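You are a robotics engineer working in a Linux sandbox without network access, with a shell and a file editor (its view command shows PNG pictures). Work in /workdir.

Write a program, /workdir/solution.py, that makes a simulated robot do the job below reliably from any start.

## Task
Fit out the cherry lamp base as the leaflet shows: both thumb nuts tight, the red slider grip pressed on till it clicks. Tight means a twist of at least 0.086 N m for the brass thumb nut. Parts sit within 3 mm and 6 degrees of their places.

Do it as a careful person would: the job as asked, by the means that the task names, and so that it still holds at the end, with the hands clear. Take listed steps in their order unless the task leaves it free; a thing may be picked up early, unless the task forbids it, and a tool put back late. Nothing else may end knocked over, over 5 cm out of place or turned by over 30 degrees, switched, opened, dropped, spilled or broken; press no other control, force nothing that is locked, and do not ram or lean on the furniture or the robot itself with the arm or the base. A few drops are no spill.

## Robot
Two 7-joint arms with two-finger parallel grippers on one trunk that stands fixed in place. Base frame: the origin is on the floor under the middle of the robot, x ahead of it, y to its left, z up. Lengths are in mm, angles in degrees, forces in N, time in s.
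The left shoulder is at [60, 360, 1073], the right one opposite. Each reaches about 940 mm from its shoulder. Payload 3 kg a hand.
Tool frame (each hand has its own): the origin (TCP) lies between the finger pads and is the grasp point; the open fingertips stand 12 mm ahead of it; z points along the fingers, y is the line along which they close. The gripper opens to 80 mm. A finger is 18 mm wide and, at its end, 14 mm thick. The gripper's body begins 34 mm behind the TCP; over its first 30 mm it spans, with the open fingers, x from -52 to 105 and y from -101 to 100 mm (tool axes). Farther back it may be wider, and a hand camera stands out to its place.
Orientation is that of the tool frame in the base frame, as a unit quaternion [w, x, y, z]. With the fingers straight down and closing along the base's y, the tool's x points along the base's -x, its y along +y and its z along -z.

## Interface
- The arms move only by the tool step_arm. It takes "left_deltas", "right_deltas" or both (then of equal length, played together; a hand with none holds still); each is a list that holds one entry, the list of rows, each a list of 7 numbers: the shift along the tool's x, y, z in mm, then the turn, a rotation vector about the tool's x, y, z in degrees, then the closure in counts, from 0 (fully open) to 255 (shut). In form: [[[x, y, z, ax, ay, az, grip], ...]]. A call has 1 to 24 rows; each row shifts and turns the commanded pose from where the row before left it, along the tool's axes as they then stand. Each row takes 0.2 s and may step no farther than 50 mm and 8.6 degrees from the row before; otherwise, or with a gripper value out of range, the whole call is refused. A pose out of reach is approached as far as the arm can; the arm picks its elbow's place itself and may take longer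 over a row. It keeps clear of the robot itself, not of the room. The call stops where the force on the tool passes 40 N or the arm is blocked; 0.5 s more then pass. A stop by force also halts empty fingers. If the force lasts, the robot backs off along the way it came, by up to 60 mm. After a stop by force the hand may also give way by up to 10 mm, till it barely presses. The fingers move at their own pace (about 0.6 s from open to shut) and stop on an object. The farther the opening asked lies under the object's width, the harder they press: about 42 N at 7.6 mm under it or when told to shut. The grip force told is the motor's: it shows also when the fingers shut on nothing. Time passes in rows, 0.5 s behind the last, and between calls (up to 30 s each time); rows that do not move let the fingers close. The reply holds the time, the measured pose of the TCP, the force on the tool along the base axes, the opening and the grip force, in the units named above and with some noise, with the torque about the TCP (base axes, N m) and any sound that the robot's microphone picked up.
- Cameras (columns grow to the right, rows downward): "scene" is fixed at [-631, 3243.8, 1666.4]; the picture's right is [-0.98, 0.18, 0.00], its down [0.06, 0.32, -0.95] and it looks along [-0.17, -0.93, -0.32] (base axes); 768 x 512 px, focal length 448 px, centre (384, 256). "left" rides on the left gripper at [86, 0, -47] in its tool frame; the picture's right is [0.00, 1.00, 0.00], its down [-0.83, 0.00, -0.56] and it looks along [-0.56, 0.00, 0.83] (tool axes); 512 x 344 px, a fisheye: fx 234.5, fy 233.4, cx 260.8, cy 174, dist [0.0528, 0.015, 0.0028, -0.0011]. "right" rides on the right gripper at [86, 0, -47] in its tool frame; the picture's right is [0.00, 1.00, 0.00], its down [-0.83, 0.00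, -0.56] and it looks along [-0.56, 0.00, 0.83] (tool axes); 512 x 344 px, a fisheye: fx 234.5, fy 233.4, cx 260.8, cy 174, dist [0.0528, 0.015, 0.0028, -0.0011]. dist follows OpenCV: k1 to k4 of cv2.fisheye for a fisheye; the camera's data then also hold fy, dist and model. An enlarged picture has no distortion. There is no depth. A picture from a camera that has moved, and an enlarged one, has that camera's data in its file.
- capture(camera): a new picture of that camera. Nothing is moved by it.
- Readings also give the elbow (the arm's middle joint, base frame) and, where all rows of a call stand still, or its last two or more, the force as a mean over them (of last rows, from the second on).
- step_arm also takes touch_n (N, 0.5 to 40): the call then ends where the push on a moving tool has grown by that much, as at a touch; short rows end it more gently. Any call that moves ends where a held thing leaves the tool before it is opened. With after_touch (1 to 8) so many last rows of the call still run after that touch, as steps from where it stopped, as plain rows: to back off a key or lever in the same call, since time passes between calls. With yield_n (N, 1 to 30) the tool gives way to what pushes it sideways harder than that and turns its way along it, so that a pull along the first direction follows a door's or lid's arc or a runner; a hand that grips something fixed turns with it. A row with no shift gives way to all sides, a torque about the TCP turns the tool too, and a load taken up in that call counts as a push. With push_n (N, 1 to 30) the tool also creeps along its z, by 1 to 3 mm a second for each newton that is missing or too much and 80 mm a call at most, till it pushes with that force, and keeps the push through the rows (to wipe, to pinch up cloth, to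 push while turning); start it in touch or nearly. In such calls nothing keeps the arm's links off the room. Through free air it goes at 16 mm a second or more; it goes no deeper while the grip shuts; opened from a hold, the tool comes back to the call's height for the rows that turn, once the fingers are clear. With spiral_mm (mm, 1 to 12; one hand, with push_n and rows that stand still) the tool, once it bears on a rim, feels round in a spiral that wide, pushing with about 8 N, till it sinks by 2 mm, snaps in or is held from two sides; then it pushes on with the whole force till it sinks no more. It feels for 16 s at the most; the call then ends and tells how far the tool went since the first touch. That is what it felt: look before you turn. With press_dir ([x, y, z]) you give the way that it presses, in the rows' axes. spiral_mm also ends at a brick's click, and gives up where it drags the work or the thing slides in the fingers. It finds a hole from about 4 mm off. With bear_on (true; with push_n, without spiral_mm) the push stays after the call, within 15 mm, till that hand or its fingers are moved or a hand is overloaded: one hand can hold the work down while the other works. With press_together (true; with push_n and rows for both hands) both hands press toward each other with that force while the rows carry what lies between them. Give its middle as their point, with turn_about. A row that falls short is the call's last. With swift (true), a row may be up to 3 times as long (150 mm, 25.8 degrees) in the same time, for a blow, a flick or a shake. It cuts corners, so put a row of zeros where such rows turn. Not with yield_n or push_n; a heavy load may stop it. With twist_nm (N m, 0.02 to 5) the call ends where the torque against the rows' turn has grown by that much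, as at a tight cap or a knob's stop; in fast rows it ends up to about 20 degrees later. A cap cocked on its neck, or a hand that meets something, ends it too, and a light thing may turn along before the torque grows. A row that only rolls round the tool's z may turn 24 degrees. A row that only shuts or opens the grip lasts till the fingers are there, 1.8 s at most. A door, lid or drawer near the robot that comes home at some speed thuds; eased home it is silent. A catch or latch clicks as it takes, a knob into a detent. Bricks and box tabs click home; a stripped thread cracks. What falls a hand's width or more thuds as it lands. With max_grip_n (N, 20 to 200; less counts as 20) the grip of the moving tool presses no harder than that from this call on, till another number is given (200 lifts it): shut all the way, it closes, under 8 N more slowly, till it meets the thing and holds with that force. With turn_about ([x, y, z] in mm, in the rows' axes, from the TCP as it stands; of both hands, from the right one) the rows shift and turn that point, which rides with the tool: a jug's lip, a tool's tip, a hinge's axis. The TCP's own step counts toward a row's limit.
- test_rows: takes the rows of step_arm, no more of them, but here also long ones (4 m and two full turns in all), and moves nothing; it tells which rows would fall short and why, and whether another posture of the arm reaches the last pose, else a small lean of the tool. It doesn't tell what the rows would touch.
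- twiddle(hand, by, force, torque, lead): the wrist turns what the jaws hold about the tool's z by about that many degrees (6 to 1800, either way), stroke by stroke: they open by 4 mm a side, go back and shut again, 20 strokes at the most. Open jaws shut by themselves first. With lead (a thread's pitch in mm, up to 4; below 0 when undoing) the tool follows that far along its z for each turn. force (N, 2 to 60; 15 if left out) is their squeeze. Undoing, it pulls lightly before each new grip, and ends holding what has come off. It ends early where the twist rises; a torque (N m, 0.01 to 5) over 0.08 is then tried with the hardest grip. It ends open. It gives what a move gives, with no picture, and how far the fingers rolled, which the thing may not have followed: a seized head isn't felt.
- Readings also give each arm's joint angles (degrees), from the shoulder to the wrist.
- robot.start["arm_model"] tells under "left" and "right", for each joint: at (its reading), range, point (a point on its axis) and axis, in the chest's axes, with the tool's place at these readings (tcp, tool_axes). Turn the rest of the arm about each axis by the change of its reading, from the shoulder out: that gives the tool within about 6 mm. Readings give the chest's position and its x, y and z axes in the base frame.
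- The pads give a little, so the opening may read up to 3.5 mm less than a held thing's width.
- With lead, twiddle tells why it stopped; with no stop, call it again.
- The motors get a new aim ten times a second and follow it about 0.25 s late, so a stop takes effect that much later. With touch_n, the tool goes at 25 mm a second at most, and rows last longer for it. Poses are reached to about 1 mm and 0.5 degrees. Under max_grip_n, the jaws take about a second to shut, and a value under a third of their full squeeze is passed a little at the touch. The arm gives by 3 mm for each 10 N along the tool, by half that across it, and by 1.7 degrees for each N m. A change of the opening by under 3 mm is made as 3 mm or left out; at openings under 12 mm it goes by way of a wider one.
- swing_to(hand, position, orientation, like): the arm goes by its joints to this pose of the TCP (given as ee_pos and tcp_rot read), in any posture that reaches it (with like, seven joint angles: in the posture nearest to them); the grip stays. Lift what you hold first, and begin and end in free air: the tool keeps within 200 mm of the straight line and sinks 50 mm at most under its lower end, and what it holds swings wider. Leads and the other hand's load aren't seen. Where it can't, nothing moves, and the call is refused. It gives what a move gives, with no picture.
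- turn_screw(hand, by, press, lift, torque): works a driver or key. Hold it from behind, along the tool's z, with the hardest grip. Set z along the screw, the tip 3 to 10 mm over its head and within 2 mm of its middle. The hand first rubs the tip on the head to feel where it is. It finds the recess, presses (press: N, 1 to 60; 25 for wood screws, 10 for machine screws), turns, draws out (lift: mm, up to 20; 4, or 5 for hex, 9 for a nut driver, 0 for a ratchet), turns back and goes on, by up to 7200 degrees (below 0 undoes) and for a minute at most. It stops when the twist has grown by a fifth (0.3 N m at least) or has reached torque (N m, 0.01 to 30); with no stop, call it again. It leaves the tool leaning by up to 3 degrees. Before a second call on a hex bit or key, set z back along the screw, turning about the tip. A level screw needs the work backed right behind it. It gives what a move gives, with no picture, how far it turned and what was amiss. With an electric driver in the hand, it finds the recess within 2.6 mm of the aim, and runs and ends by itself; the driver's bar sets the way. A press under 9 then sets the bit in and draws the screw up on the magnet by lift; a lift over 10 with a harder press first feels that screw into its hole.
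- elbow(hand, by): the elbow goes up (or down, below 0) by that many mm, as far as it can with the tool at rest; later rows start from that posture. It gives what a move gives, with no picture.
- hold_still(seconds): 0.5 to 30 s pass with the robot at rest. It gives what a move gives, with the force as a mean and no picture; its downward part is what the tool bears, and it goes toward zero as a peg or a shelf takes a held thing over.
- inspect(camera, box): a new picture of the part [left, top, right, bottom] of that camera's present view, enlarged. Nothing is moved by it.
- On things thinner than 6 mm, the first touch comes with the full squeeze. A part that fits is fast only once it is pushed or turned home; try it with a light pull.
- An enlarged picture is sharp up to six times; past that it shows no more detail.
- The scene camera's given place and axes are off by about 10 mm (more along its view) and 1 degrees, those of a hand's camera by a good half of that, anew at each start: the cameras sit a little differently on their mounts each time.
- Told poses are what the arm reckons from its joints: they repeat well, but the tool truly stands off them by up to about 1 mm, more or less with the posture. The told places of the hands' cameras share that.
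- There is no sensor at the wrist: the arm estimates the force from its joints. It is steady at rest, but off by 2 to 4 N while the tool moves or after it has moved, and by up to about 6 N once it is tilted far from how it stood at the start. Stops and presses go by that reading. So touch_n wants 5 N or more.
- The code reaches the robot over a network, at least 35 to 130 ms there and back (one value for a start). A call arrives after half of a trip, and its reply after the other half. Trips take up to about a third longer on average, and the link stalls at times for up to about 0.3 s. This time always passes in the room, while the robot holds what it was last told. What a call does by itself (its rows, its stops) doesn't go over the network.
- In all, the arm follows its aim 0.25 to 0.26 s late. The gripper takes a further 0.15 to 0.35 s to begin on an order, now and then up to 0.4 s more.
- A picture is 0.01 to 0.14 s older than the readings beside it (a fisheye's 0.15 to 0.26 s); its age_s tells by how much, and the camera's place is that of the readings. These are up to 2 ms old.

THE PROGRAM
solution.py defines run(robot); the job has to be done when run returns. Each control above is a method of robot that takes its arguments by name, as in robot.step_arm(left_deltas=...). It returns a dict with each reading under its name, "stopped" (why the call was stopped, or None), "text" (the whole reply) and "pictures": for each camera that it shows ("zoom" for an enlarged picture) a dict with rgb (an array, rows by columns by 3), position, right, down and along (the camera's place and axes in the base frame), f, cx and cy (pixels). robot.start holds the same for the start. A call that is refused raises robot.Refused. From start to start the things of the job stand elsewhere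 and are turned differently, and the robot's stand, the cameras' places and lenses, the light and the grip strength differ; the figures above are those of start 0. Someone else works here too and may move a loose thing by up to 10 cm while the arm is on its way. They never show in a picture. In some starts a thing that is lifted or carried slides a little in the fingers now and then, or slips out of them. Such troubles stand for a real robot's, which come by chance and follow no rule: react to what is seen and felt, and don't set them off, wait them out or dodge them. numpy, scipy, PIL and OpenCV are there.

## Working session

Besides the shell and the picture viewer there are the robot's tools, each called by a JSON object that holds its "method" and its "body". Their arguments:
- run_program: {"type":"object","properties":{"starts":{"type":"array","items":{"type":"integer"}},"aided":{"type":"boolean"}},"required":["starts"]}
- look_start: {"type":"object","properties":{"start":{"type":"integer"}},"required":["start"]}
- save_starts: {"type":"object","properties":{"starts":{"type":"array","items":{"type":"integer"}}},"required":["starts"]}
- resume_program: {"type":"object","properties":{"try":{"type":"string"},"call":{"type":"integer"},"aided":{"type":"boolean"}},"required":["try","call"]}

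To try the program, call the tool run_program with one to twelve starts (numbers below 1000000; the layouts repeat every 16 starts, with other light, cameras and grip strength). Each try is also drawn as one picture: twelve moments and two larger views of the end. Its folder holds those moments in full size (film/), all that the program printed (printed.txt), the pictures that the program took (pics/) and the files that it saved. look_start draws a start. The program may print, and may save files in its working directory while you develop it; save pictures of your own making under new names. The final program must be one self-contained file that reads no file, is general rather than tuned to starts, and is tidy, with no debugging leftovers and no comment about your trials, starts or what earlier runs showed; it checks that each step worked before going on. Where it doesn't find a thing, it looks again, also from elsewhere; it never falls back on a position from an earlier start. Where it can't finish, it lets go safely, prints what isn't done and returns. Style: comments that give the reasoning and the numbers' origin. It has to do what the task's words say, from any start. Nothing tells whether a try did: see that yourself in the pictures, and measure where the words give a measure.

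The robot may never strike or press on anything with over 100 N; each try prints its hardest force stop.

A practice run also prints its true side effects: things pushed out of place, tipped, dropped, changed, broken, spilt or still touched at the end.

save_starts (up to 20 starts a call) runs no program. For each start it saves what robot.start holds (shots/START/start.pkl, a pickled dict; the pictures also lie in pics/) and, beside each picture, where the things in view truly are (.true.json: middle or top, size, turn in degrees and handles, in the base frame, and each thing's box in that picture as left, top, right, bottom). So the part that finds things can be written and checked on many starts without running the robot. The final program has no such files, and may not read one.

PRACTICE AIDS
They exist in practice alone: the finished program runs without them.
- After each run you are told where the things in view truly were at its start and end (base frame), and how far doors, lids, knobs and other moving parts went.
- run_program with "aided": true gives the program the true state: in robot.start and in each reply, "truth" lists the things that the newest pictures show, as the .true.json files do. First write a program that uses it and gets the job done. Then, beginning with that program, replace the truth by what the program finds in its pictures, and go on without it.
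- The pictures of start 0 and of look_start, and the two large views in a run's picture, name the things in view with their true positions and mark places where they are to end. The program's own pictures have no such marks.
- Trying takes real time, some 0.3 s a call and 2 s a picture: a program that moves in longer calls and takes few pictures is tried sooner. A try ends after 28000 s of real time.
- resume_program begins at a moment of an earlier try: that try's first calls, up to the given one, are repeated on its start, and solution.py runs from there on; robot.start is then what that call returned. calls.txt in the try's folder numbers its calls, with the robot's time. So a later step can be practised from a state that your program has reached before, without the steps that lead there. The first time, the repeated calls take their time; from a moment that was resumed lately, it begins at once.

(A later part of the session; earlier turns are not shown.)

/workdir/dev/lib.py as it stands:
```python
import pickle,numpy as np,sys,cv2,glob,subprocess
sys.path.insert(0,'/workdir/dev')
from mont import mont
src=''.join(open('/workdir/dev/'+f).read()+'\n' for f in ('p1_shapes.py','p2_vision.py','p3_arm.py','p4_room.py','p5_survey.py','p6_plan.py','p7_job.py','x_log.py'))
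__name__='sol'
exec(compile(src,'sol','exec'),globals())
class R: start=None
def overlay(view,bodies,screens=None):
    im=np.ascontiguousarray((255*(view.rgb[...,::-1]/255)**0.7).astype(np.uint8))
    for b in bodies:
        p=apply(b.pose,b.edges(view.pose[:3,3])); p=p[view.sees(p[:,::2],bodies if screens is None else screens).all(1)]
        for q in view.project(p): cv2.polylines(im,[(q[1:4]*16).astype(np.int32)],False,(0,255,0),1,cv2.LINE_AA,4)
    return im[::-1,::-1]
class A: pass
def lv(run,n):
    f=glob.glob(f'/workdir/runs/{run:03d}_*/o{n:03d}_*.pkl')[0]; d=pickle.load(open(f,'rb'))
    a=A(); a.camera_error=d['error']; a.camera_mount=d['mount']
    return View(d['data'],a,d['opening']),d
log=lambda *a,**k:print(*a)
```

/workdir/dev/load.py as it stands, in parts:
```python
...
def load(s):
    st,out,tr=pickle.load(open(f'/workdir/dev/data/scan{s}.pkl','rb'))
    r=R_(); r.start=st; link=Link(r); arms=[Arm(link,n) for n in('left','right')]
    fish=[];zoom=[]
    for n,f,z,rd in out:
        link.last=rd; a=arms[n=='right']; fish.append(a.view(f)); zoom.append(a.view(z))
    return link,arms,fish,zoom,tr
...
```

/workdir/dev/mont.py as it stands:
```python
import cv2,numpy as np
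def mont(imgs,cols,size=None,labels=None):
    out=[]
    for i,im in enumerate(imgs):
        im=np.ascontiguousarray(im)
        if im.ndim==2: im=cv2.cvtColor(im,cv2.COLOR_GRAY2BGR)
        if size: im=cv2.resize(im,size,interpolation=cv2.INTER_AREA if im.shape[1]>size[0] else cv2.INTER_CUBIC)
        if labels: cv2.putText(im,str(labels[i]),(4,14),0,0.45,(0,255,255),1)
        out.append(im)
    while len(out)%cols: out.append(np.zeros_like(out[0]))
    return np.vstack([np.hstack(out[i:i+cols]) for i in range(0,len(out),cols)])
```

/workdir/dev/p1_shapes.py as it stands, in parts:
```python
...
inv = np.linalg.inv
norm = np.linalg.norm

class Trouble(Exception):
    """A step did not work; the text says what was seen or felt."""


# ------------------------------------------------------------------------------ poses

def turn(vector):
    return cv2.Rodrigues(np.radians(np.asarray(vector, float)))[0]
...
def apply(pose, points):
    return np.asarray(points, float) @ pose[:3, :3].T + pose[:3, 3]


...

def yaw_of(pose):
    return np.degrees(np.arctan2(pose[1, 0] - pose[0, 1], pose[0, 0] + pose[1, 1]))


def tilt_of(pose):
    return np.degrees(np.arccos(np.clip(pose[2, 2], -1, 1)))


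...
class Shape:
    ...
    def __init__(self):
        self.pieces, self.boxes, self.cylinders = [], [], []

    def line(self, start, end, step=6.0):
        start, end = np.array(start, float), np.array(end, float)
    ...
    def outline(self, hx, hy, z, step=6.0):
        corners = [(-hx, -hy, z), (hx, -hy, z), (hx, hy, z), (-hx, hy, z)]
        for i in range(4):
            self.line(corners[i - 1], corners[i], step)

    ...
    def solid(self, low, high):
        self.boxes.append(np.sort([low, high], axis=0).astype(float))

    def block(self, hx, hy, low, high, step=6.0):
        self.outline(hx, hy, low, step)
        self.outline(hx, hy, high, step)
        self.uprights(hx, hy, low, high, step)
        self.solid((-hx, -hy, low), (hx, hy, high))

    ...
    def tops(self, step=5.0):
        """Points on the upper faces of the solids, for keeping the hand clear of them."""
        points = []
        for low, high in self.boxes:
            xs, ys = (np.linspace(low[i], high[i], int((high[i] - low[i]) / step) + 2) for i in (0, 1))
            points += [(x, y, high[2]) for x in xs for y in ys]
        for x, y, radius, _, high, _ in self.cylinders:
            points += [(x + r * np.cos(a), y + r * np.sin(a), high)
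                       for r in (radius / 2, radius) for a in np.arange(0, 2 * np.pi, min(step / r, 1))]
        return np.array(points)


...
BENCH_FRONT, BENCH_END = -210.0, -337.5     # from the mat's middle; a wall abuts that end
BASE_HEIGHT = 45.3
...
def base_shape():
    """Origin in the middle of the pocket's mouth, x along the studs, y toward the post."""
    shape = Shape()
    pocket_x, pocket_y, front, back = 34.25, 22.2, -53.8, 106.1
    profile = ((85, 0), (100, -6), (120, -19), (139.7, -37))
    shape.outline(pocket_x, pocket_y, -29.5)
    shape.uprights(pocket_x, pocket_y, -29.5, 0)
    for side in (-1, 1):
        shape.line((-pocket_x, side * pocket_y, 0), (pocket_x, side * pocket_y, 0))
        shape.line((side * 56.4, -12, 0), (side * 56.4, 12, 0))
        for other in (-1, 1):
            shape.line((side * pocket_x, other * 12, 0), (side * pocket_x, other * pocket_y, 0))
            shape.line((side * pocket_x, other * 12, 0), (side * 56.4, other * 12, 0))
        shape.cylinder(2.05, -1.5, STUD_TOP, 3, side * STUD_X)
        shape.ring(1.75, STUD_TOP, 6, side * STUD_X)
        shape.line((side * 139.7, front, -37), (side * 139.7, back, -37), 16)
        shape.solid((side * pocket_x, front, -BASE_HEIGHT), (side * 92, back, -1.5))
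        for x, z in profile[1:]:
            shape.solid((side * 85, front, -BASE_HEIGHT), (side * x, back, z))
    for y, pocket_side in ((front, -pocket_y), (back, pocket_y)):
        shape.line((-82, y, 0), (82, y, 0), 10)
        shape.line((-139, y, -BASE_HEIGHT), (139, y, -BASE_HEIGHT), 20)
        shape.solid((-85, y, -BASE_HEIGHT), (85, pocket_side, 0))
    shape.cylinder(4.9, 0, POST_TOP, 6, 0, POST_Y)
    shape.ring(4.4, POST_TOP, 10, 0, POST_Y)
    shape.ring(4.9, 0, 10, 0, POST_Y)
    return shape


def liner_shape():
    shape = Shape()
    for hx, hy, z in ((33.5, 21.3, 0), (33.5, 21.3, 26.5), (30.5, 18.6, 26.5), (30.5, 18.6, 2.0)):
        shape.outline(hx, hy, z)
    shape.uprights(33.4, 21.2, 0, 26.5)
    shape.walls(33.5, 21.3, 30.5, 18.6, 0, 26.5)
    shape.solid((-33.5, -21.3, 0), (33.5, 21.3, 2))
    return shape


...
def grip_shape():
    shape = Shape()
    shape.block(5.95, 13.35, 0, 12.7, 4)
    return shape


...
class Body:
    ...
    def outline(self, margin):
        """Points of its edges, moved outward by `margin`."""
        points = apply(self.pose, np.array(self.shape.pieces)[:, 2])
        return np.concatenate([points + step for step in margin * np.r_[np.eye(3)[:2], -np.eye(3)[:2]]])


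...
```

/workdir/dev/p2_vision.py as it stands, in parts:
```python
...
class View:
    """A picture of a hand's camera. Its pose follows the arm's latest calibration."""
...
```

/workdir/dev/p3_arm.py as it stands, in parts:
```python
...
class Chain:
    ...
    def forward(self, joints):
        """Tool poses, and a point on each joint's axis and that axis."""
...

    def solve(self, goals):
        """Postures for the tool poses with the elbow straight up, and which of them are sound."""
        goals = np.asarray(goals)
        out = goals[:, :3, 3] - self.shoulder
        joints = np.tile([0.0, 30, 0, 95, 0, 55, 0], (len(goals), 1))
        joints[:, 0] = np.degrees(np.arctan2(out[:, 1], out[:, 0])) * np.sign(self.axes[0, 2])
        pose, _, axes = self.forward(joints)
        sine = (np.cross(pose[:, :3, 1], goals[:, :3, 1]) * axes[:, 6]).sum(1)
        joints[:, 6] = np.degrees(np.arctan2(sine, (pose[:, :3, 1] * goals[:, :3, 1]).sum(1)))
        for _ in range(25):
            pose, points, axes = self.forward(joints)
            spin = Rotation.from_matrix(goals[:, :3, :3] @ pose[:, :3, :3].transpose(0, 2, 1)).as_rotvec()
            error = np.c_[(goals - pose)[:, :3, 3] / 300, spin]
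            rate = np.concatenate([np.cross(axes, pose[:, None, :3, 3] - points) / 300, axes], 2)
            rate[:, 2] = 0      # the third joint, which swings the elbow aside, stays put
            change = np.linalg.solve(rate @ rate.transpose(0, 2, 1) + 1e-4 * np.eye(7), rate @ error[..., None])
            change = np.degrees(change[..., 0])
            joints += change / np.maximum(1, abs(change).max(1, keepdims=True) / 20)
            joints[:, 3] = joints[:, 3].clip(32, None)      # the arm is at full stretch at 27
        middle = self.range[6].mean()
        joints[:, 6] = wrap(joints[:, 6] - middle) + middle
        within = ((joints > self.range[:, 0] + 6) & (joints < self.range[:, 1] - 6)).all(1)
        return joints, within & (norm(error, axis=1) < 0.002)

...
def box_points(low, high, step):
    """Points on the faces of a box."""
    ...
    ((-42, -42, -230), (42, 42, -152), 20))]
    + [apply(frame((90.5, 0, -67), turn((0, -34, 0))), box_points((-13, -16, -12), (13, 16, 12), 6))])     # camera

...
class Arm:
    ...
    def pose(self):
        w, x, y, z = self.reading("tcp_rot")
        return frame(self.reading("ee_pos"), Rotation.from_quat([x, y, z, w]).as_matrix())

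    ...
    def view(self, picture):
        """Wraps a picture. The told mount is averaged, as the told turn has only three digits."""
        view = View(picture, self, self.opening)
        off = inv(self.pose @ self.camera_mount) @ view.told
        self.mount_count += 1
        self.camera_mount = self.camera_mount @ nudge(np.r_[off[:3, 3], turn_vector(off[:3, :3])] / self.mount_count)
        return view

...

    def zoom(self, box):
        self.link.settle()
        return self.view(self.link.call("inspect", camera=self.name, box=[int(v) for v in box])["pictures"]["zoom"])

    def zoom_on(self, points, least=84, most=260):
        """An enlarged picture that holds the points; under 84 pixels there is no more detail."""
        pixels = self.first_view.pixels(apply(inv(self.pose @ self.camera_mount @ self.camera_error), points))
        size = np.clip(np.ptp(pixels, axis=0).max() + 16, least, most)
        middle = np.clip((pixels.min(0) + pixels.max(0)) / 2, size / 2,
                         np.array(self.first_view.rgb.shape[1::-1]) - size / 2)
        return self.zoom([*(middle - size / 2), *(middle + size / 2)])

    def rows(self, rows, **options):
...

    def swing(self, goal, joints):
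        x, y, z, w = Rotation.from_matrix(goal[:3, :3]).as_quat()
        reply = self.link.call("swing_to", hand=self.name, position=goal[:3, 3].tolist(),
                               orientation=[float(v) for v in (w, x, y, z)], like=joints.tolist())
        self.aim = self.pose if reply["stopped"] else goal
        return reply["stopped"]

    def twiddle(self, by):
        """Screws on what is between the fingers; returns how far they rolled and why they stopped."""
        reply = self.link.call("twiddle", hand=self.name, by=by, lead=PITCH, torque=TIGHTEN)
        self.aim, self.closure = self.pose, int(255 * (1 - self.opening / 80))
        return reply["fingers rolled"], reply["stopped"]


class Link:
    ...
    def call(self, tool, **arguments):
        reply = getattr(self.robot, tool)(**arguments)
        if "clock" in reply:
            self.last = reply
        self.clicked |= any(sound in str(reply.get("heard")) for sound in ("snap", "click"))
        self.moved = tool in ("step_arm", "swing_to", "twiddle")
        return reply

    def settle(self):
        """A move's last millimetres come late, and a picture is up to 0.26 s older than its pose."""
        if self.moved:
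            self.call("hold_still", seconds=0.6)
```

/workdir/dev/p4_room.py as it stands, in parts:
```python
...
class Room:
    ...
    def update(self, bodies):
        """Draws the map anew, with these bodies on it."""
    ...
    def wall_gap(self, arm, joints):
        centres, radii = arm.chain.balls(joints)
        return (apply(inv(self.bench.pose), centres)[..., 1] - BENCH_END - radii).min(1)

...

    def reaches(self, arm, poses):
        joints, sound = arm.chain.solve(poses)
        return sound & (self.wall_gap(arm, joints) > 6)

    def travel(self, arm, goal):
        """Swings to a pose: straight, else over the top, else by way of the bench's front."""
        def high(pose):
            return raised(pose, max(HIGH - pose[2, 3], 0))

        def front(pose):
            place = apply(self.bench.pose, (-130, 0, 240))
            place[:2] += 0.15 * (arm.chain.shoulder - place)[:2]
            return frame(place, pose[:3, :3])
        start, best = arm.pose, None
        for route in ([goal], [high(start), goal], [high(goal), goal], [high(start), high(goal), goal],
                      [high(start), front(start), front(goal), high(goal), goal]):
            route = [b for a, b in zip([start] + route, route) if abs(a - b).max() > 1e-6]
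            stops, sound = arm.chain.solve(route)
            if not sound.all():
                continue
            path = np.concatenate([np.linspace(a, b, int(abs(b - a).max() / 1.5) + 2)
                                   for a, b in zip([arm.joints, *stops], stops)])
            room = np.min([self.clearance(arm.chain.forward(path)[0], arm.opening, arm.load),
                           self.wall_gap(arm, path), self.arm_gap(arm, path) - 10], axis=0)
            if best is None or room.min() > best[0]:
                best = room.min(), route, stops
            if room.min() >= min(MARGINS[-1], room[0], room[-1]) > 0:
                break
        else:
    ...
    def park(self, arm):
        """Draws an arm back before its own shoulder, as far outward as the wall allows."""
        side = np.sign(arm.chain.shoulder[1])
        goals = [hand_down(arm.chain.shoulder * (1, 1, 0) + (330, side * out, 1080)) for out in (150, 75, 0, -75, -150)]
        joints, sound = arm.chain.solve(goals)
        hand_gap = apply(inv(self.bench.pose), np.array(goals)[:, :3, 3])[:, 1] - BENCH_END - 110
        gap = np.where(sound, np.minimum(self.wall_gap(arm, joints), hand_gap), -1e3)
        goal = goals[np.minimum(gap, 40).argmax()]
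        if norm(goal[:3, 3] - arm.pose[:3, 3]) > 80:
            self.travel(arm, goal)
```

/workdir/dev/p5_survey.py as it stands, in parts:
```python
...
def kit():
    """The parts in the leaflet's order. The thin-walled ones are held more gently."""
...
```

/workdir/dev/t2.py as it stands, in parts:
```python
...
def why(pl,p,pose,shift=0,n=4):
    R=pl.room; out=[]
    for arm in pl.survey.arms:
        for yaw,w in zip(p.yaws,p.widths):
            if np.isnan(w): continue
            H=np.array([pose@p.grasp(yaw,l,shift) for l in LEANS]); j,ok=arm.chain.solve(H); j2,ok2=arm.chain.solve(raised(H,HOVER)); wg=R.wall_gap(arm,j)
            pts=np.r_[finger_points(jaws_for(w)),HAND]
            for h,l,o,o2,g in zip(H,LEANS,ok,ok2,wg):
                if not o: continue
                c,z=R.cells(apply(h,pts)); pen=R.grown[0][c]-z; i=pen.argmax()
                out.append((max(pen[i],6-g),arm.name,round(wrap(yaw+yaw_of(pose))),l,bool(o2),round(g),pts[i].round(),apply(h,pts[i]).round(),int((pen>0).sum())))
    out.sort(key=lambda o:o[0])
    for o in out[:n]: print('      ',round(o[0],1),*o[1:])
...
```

```bash
cd /workdir/runs; grep -h "load \|check " 03[12]_*/log.txt | grep -v checkpoint | awk '{k=$3" "$4" "$5; n[k]++; v[k]=v[k]" "$6} END{for(k in n) print k, v[k]}' | sort; grep -n "liner" 032_start{18,21,22}/log.txt | head -30
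```

```text
check dimmer insert  0.76 0.72 0.72
check dimmer module  0.61 0.58 0.62 0.65
check pierced dome  0.5 0.57
check pocket liner  0.37 0.36 0.36 0.36 0.39 0.42 0.43 0.4
check slider grip  0.59 0.7
check switch plate  0.64 0.63 0.66
check thumb nut  0.62 0.71 0.73 0.64
load dimmer insert  0.74 0.75 0.67 0.65 0.66 0.71 0.6 0.65 0.73
load dimmer module  0.6 0.6 0.63 0.68 0.58 0.67 0.6 0.6 0.64 0.69 0.6 0.71
load pierced dome  0.63 0.61 0.46 0.54
load pocket liner  0.57 0.59 0.52 0.52 0.51 0.33 0.32 0.52 0.49 0.5 0.47 0.56 0.48 0.51 0.69 0.46 0.45 0.45 0.61 0.54 0.52 0.46 0.46 0.52 0.48 0.59 0.55 0.51 0.49
load slider grip  0.47 0.54 0.61 0.65
load switch plate  0.62 0.57 0.6 0.5 0.62 0.56
load thumb nut  0.82 0.62 0.77 0.59 0.84 0.8 0.74 0.78
032_start18/log.txt:3:[53 c52] found pocket liner 1.20@[844.4  46.4 740.2] 0.63@[847.1  32.5 740.2]
032_start18/log.txt:9:[53 c52] plan pocket liner left merit 8.1 grasp [ 0.  3. 32.] lean 20 yaw 10 clear [12. 12.] to [742.   3.] 45
032_start18/log.txt:10:[74 c57] sight pocket liner 0.4 [-1.29  0.9  -0.31  0.    0.    0.61] #1
032_start18/log.txt:13:[110 c97] found pocket liner 1.05@[844.4  46.2 740.3] 0.63@[846.8  33.9 740.2]
032_start18/log.txt:19:[110 c97] plan pocket liner left merit 8.1 grasp [ 0.  3. 32.] lean 20 yaw 11 clear [12. 12.] to [742.   3.] 45
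032_start18/log.txt:20:[129 c101] sight pocket liner 0.42 [-1.15  0.98 -0.39  0.    0.    0.41] #2
032_start18/log.txt:23:[138 c109] load pocket liner 0.57 [ 0.52 -0.22  0.88  0.03  0.28  0.02] 65.8 #3
032_start18/log.txt:24:[143 c113] load pocket liner 0.59 [ 0.05  0.01  0.05  0.02 -0.1  -0.01] 65.8 #4
032_start18/log.txt:26:[153 c122] plan pocket liner right merit 10.9 grasp [ 0.  0. 30.] lean 0 yaw -45 clear [12.  3.] to seat -83
032_start18/log.txt:27:[163 c127] sight pocket liner 0.54 [-0.21 -1.22 -0.22  0.   -0.   -0.07] #5
032_start18/log.txt:30:[172 c135] load pocket liner 0.52 [0.25 0.   0.05 0.07 0.15 0.  ] 41.8 #6
032_start18/log.txt:31:[177 c139] load pocket liner 0.52 [-0.28 -0.05 -5.58 -0.02 -0.7   0.09] 41.5 #7
032_start18/log.txt:34:[195 c160] check pocket liner 0.37 [0.39 0.46 0.24 0.06 0.08 0.09] #9
032_start18/log.txt:36:[195 c162] check pocket liner 0.36 [ 0.34  0.47  0.22  0.08  0.16 -0.02] #11
032_start18/log.txt:37:[195 c162] checkpoint TROUBLE the pocket liner does not sit in its place
032_start18/log.txt:40:[226 c201] found pocket liner
032_start18/log.txt:46:[275 c241] found pocket liner
032_start18/log.txt:47:[275 c241] checkpoint TROUBLE the pocket liner is not to be seen
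032_start18/log.txt:50:[313 c281] found pocket liner
032_start18/log.txt:56:[361 c321] found pocket liner
032_start18/log.txt:57:[361 c321] checkpoint TROUBLE the pocket liner is not to be seen
032_start18/log.txt:60:[398 c361] found pocket liner
032_start18/log.txt:66:[447 c401] found pocket liner
032_start18/log.txt:67:[447 c401] checkpoint TROUBLE the pocket liner is not to be seen
032_start21/log.txt:3:[55 c52] found pocket liner 1.11@[794.6  37.5 740.6] 0.62@[804.7  47.1 740.4]
032_start21/log.txt:9:[55 c52] plan pocket liner right merit 8.2 grasp [-3.  0. 32.] lean 20 yaw 43 clear [12.  5.] to seat 88
032_start21/log.txt:10:[70 c56] sight pocket liner 0.6 [-0.29  0.18 -0.28 -0.    0.    0.07] #1
032_start21/log.txt:13:[80 c64] load pocket liner 0.51 [ 0.04 -0.    0.07  0.    0.18 -0.19] 41.7 #2
032_start21/log.txt:14:[85 c68] load pocket liner 0.33 [ 0.07 -0.01  0.22 -0.01  0.33 -0.09] 41.7 #3
032_start21/log.txt:15:[85 c68] checkpoint TROUBLE the pocket liner does not sit in the fingers as it should
```

```bash
cd /workdir/dev; cat > t6.py <<'E'
from lib import *
K={p.name:p for p in kit()}
ims=[]
for r,s,n in ((32,18,1),(32,18,5),(32,18,9),(32,21,3),(32,21,2),(32,22,5)):
    f=glob.glob(f'/workdir/runs/{r:03d}_start{s}/o{n:03d}_*.pkl')[0]; d=pickle.load(open(f,'rb'))
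    a=A(); a.camera_error=d['error']; a.camera_mount=d['mount']; v=View(d['data'],a,d['opening'])
    im=(255*(v.rgb[...,::-1]/max(60,np.percentile(v.rgb,90))).clip(0,1)**0.6).astype(np.uint8)[::-1,::-1]
    ims.append(im)
cv2.imwrite('v.png',mont(ims,3,(512,512)))
E
python t6.py
```

```text
(no output)
```

View /workdir/dev/v.png

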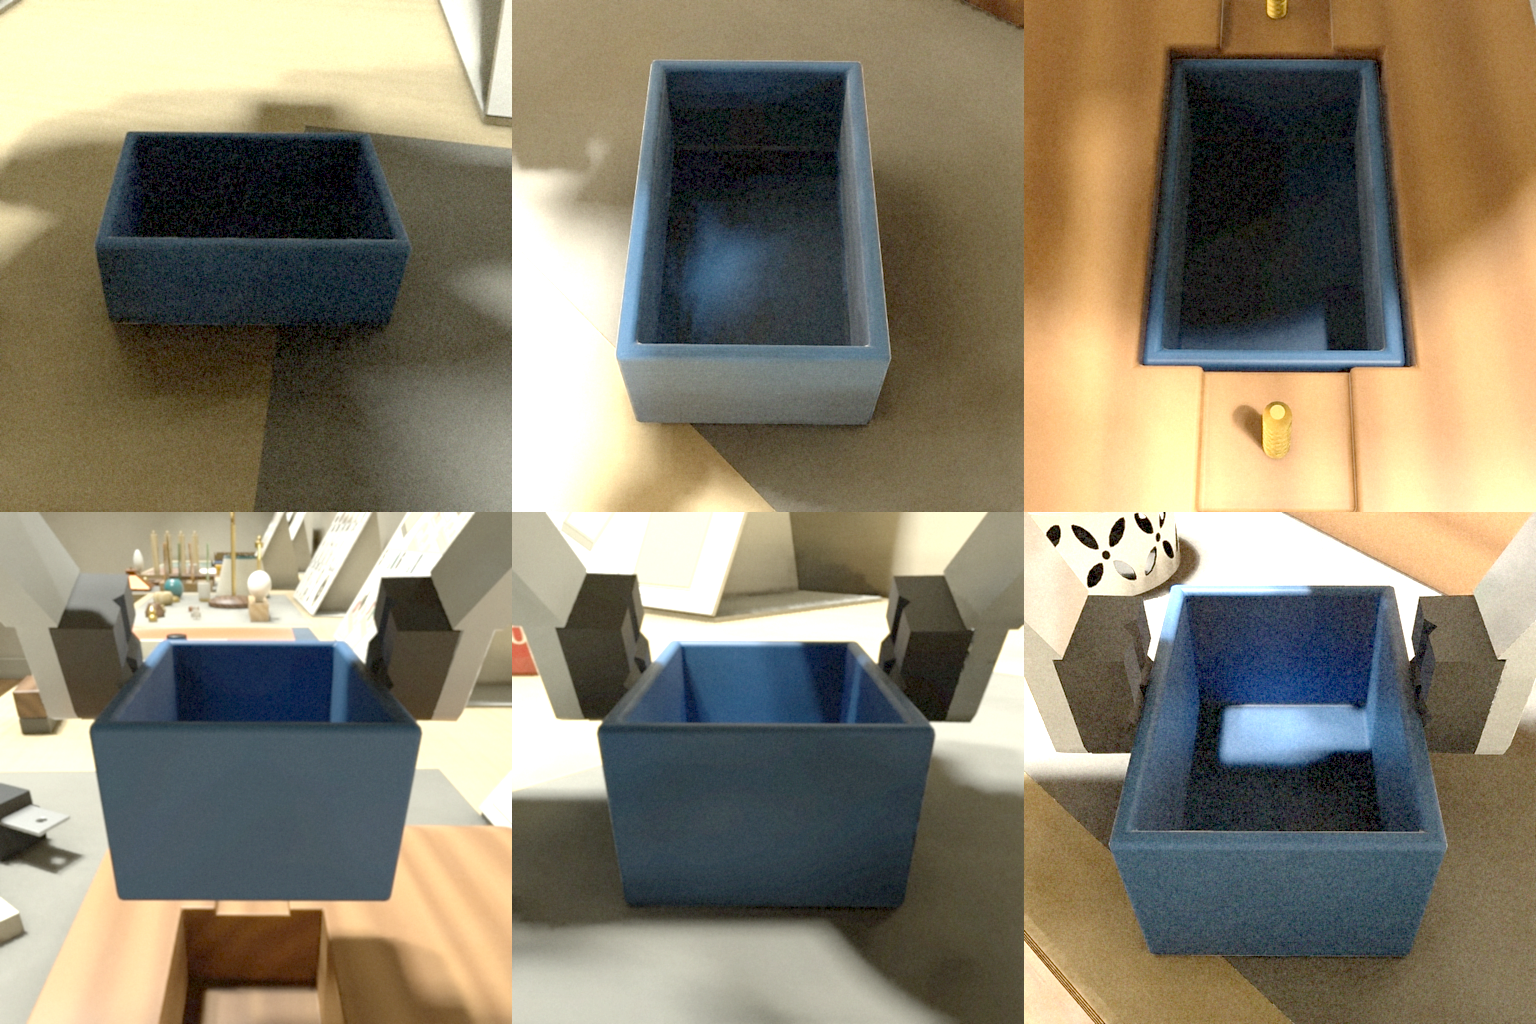

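```bash
cd /workdir/dev; mkdir -p old1; cp p?_*.py old1/; python - <<'E'
import re
def sub(f,a,b,n=1):
    s=open(f).read(); assert s.count(a)>=1,(f,a); open(f,'w').write(s.replace(a,b) if n==0 else s.replace(a,b,n))
# ---- shapes
sub('p1_shapes.py','''class Trouble(Exception):
    """A step did not work; the text says what was seen or felt."""
''','''class Trouble(Exception):
    """A step did not work; the text says what was seen or felt."""


class Refusal(Trouble):
    """The robot refused a call; nothing has moved."""
''')
sub('p1_shapes.py','''def yaw_of(pose):''','''def upright(poses):
    """Frames with the same origins and y axes, turned about y till z is as near vertical as can be."""
    across = poses[..., :3, 1]
    level = np.cross(across, (0, 0, 1)) + 1e-9
    level /= norm(level, axis=-1, keepdims=True)
    result = np.array(poses)
    result[..., :3, 0], result[..., :3, 2] = level, np.cross(level, across)
    return result


def backed(hands, by):
    """Hands drawn upward, square to the line of their pads, so that the fingers graze nothing between them."""
    result = np.array(hands)
    result[..., :3, 3] += by * upright(hands)[..., :3, 2]
    return result


def yaw_of(pose):''')
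sub('p1_shapes.py','''    return np.degrees(np.arccos(np.clip(pose[2, 2], -1, 1)))''','''    return np.degrees(np.arccos(np.clip(pose[..., 2, 2], -1, 1)))''')
sub('p1_shapes.py','''        self.pieces, self.boxes, self.cylinders = [], [], []
''','''        self.pieces, self.boxes, self.cylinders = [], [], []
        self.slopes = []        # points of upper faces that the solids only roughly follow
''')
sub('p1_shapes.py','''        points = []
        for low, high in self.boxes:''','''        points = list(self.slopes)
        for low, high in self.boxes:''')
sub('p1_shapes.py','''            shape.solid((side * 85, front, -BASE_HEIGHT), (side * x, back, z))
''','''            shape.solid((side * 85, front, -BASE_HEIGHT), (side * x, back, z))
        for x in np.arange(85, 140, 1.4):
            z = np.interp(x, *np.transpose(profile))
            shape.slopes += [(side * x, y, z) for y in np.arange(front, back, 1.4)]
''')
sub('p1_shapes.py','''((33.5, 21.3, 0), (33.5, 21.3, 26.5), (30.5, 18.6, 26.5), (30.5, 18.6, 2.0))''','''((33.5, 21.3, 0), (33.5, 21.3, 26.5), (30.5, 18.6, 26.5))''')
sub('p1_shapes.py','''    shape.block(5.95, 13.35, 0, 12.7, 4)
''','''    shape.block(5.95, 13.35, 0, 12.7, 4)
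    shape.outline(2.6, 4.7, 0, 2)       # the socket for the stem
''')
# ---- arm
sub('p3_arm.py','''    def solve(self, goals):
        """Postures for the tool poses with the elbow straight up, and which of them are sound."""''','''    def solve(self, goals, elbow):
        """Postures for the tool poses, the third joint swinging the elbow aside by `elbow`.

        Also tells which poses the arm is long enough for, and which postures keep the joints' limits.
        """''')
sub('p3_arm.py','''[0.0, 30, 0, 95, 0, 55, 0]''','''[0.0, 30, elbow, 95, 0, 55, 0]''')
sub('p3_arm.py','''            rate[:, 2] = 0      # the third joint, which swings the elbow aside, stays put''','''            rate[:, 2] = 0''')
sub('p3_arm.py','''        return joints, within & (norm(error, axis=1) < 0.002)''','''        return joints, norm(error, axis=1) < 0.002, within''')
sub('p3_arm.py','''box_points((-13, -16, -12), (13, 16, 12), 6))])     # camera''','''box_points((-14, -16, -13), (14, 16, 13), 6))])     # camera''')
sub('p3_arm.py','''    def zoom(self, box):
        self.link.settle()
        return self.view(self.link.call("inspect", camera=self.name, box=[int(v) for v in box])["pictures"]["zoom"])
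''','''    def zoom(self, box, focal=np.inf):
        """An enlarged picture, shrunk again if its focal length is over `focal`."""
        self.link.settle()
        picture = dict(self.link.call("inspect", camera=self.name, box=[int(v) for v in box])["pictures"]["zoom"])
        share = min(1.0, focal / picture["f"])
        picture["rgb"] = cv2.resize(picture["rgb"], None, fx=share, fy=share, interpolation=cv2.INTER_AREA)
        picture.update({key: picture[key] * share for key in ("f", "fy", "cx", "cy") if key in picture})
        return self.view(picture)
''')
sub('p3_arm.py','''        """An enlarged picture that holds the points; under 84 pixels there is no more detail."""
        pixels = self.first_view.pixels(apply(inv(self.pose @ self.camera_mount @ self.camera_error), points))
''','''        """An enlarged picture that holds the points; under 84 pixels there is no more detail.

        At more than 4.5 pixels a mm, the parts' rounded edges would no longer look sharp.
        """
        seen = apply(inv(self.pose @ self.camera_mount @ self.camera_error), points)
        pixels = self.first_view.pixels(seen)
''')
sub('p3_arm.py','''        return self.zoom([*(middle - size / 2), *(middle + size / 2)])''','''        return self.zoom([*(middle - size / 2), *(middle + size / 2)], 4.5 * norm(seen.mean(0)))''')
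s=open('p3_arm.py').read()
a=s.index('    def swing(self'); b=s.index('    def twiddle(self')
s=s[:a]+'''    def swing(self, goal, joints, halvings=3):
        """Goes by the joints, in two halves where the way is long or refused as a whole."""
        if abs(joints - self.joints).max() < 120 or not halvings:
            x, y, z, w = Rotation.from_matrix(goal[:3, :3]).as_quat()
            try:
                reply = self.link.call("swing_to", hand=self.name, position=goal[:3, 3].tolist(),
                                       orientation=[float(v) for v in (w, x, y, z)], like=joints.tolist())
                self.aim = self.pose if reply["stopped"] else goal
                return reply["stopped"]
            except Refusal:
                if not halvings:
                    raise
        middle = (self.joints + joints) / 2
        return (self.swing(self.chain.forward(middle[None])[0][0], middle, halvings - 1)
                or self.swing(goal, joints, halvings - 1))

'''+s[b:]
s=s.replace('''        reply = getattr(self.robot, tool)(**arguments)
''','''        try:
            reply = getattr(self.robot, tool)(**arguments)
        except self.robot.Refused as refusal:
            raise Refusal(f"{tool} was refused: {refusal}") from refusal
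''')
open('p3_arm.py','w').write(s)
# ---- room
s=open('p4_room.py').read()
a=s.index('    def reaches(self'); b=s.index('    def travel(self')
s=s[:a]+'''    def postures(self, arm, *stages):
        """Joints for each pose of the first stage, from which the arm can go on to those of the others.

        The elbow stays straight up unless a joint's limit or the wall is in the way. NaN where none serves.
        """
        result = np.full((len(stages[0]), 7), np.nan)
        left = np.ones(len(result), bool)
        for elbow in (0, 25, -25, 50, -50):
            some = np.flatnonzero(left)
            for poses in stages[::-1]:
                if len(some):
                    joints, reached, within = arm.chain.solve(np.asarray(poses)[some], elbow)
                    left[some[~reached]] &= elbow != 0
                    sound = reached & within & (self.wall_gap(arm, joints) > 6)
                    some, joints = some[sound], joints[sound]
            if len(some):
                result[some], left[some] = joints, False
        return result

    def reaches(self, arm, poses):
        return np.isfinite(self.postures(arm, poses)[:, 0])

'''+s[b:]
s=s.replace('''    def travel(self, arm, goal):
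        """Swings to a pose: straight, else over the top, else by way of the bench's front."""
''','''    def travel(self, arm, target, over=0.0):
        """Swings to a pose, or `over` it: straight, else over the top, else by way of the bench's front."""
''')
s=s.replace('''        start, best = arm.pose, None
''','''        start, goal, best = arm.pose, backed(target, over), None
        last = self.postures(arm, [goal], [target])[0]
''')
s=s.replace('''            stops, sound = arm.chain.solve(route)
            if not sound.all():
                continue
''','''            stops = np.r_[self.postures(arm, route[:-1]), [last]]
            if not route or np.isnan(stops).any():
                continue
''')
s=s.replace('''            route = [b for a, b in zip([start] + route, route) if abs(a - b).max() > 1e-6]
''','''            route = [b for a, b in zip([start] + route, route) if abs(a - b).max() > 1e-6] or [goal]
''').replace('if not route or np.isnan','if np.isnan')
s=s.replace('''        joints, sound = arm.chain.solve(goals)
        hand_gap = apply(inv(self.bench.pose), np.array(goals)[:, :3, 3])[:, 1] - BENCH_END - 110
        gap = np.where(sound, np.minimum(self.wall_gap(arm, joints), hand_gap), -1e3)
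''','''        hand_gap = apply(inv(self.bench.pose), np.array(goals)[:, :3, 3])[:, 1] - BENCH_END - 110
        gap = np.nan_to_num(np.minimum(self.wall_gap(arm, self.postures(arm, goals)), hand_gap), nan=-1e3)
''')
open('p4_room.py','w').write(s)
E
cat load.py; cat t3.py | head -30; python - <<'E'
import cv2,numpy as np
im=np.zeros((512,512,3),np.uint8); im[:,300:]=255
for k in (0.37,0.5,0.613,0.9,1.0):
    o=cv2.resize(im,None,fx=k,fy=k,interpolation=cv2.INTER_AREA); print(k,o.shape,(1-o[5,:,0]/255).sum(),300*k)
E
```

```text
import pickle,time,json,sys
from mont import *
exec(''.join(open(f'/workdir/dev/{f}.py').read() for f in ('p1_shapes','p2_vision','p3_arm','p4_room','p5_survey','p6_plan','p7_job')))
np.set_printoptions(suppress=True,linewidth=170,precision=2)
class R_: pass
NAMES={'cherry lamp base':'base','pocket liner':'liner','dimmer module':'module','dimmer insert':'insert','stepped switch plate':'plate','pierced dome':'dome','brass thumb nut':'nut','slider grip':'grip'}
def load(s):
    st,out,tr=pickle.load(open(f'/workdir/dev/data/scan{s}.pkl','rb'))
    r=R_(); r.start=st; link=Link(r); arms=[Arm(link,n) for n in('left','right')]
    fish=[];zoom=[]
    for n,f,z,rd in out:
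        link.last=rd; a=arms[n=='right']; fish.append(a.view(f)); zoom.append(a.view(z))
    return link,arms,fish,zoom,tr
def true_bench(s):
    return flat(727,294,BENCH_Z,45) if s==13 else flat(722+50*(s in(5,10)),-208-50*(s in(2,6)),BENCH_Z)
def draw(view,bodies,k=1,gamma=0.7,screens=None):
    im=cv2.resize((255*(view.rgb[...,::-1]/255)**gamma).astype(np.uint8),None,fx=k,fy=k,interpolation=cv2.INTER_CUBIC)
    for b in bodies:
        p=apply(b.pose,b.edges(view.pose[:3,3])); p=p[view.sees(p[:,::2],bodies if screens is None else screens).all(1)]
        for q in (view.project(p)+.5)*k-.5:
            cv2.polylines(im,[(q[1:4]*16).astype(np.int32)],False,(0,255,0),1,cv2.LINE_AA,4)
    return im[::-1,::-1]
log=print
from load import *
import load as L_; L_.log=lambda *a:None
def survey(s):
    link,arms,fish,zoom,tr=load(s); parts=kit()
    for a in arms: a.zoom=(lambda a: lambda box:a.first_view)(a)
    sv=Survey(arms,parts); sv.scan=lambda b:(fish,zoom); sv.circle_base=lambda:[]; sv.sweep()
    return sv,parts,arms,tr
sv,parts,arms,tr=survey(13); p=parts[3]; print(p.pose[:3,3],yaw_of(p.pose),sv.base.pose[:3,3],yaw_of(sv.base.pose))
for q in parts[:3]: q.pose=sv.base.pose@q.seat
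sv.room.update(sv.bodies(p)); arm=arms[0]
def rep(label,H,w):
    j,ok=arm.chain.solve(H); tool=arm.chain.forward(j)[0]
    err=norm((tool-H)[:,:3,3],axis=1); c=sv.room.clearance(H,w)
    print(label,' '.join(f'{l}:{"ok" if o else round(e)}/{int(k)}' for l,o,e,k in zip(LL,ok,err,c)))
LL=(10,20,28,33,40,45,50)
for sh in (0,-38,38,-48,48):
  for yaw in (0,180):
    H=np.array([p.pose@p.grasp(yaw,l,sh) for l in LL])
    if (H[0,:2,2]@(1,0))>0: rep(f'shift {sh} yaw {yaw} at {H[0,:2,3].round()}',H,70)
for x in (-49,49):
  for yaw in (90,270):
    H=np.array([p.pose@p.grasp(yaw,l,x) for l in LL])
    if (H[0,:2,2]@(1,0))>0: rep(f'bar {x} yaw {yaw} at {H[0,:2,3].round()}',H,40)
sv,parts,arms,tr=survey(14); p=[q for q in parts if q.name=='thumb nut' and q.pose is not None][0]; print(p.pose[:3,3],sv.room.bench.pose[:3,3],yaw_of(sv.room.bench.pose)); arm=arms[1]
sv.room.update(sv.bodies(p))
LL=(10,16,20,24,28,33,40,45,50)
for yaw in (-135,-120,-105,-90,-75,-60,-45,-30):
    H=np.array([p.pose@p.grasp(yaw-yaw_of(p.pose),l) for l in LL]); j,ok=arm.chain.solve(H); c=sv.room.clearance(H,24); wg=sv.room.wall_gap(arm,j)
    print(yaw,' '.join(f'{l}:{int(o)}/{int(k)}/{g:.0f}' for l,o,k,g in zip(LL,ok,c,wg)), j[4].round())
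0.37 (189, 189, 3) 111.0 111.0
0.5 (256, 256, 3) 150.0 150.0
0.613 (314, 314, 3) 183.89803921568628 183.9
0.9 (461, 461, 3) 270.0 270.0
1.0 (512, 512, 3) 300.0 300.0
```

```bash
cd /workdir/runs; grep -h "twiddle\|stroke\|pull" 032_start{16,24,26}/log.txt 031_start17/log.txt | cut -c1-150; ls 032_start16; grep -n -i "nut" 032_start26/printed.txt | head
```

```text
[352 c292] pull 0.0 [2.5, 2.0, -6.8]
[413 c296] twiddle 720.0 None [-0.4 -0.3 19.7]
[463 c297] twiddle 720.0 None [-0.1 -0.3 18.5]
[522 c298] twiddle 645.0 the twist at the wrist rose to the torque asked for [-1.4 -0.1 17.6]
[533 c299] twiddle 1.0 the twist at the wrist rose to the torque asked for [-1.3  0.  17.7]
[537 c301] stroke 14.5 30.9
[587 c330] pull 0.0 [-3.0, 2.0, -3.3]
[648 c334] twiddle 720.0 None [-0.4 -0.1 18.4]
[698 c335] twiddle 720.0 None [-0.5 -0.1 16.8]
[746 c336] twiddle 571.0 the twist at the wrist rose to the torque asked for [-1.   0.1 16.1]
[775 c337] twiddle 240.0 None [-0.9  0.3 15.9]
[796 c338] twiddle 2.0 the twist at the wrist rose to the torque asked for [-0.7 -0.2 15.8]
[831 c339] twiddle 135.0 the twist at the wrist rose to the torque asked for [-1.2  0.3 15.6]
[834 c341] stroke 14.8 31.2
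[464 c348] pull 0.1 [1.8, 0.8, -4.9]
[524 c352] twiddle 720.0 None [-0.3  0.1 19.7]
[574 c353] twiddle 720.0 None [-0.6  0.1 18.6]
[623 c354] twiddle 610.0 the twist at the wrist rose to the torque asked for [-0.3 -0.2 17. ]
[647 c355] twiddle 64.0 the twist at the wrist rose to the torque asked for [-0.8 -0.1 17.1]
[650 c357] stroke 14.4 31.9
[701 c386] pull 0.0 [4.0, 0.5, -3.8]
[762 c390] twiddle 720.0 None [-0.  -0.3 18.6]
[812 c391] twiddle 720.0 None [-0.2 -0.4 16.7]
[861 c392] twiddle 561.0 the twist at the wrist rose to the torque asked for [ 0.2 -0.5 15.9]
[873 c393] twiddle 2.0 the twist at the wrist rose to the torque asked for [ 0.2 -0.6 15.8]
[876 c395] stroke 15.0 31.7grep: 032_start16/log.txt: No such file or directory
grep: 031_start17/log.txt: No such file or directory
ls: cannot access '032_start16': No such file or directory
```

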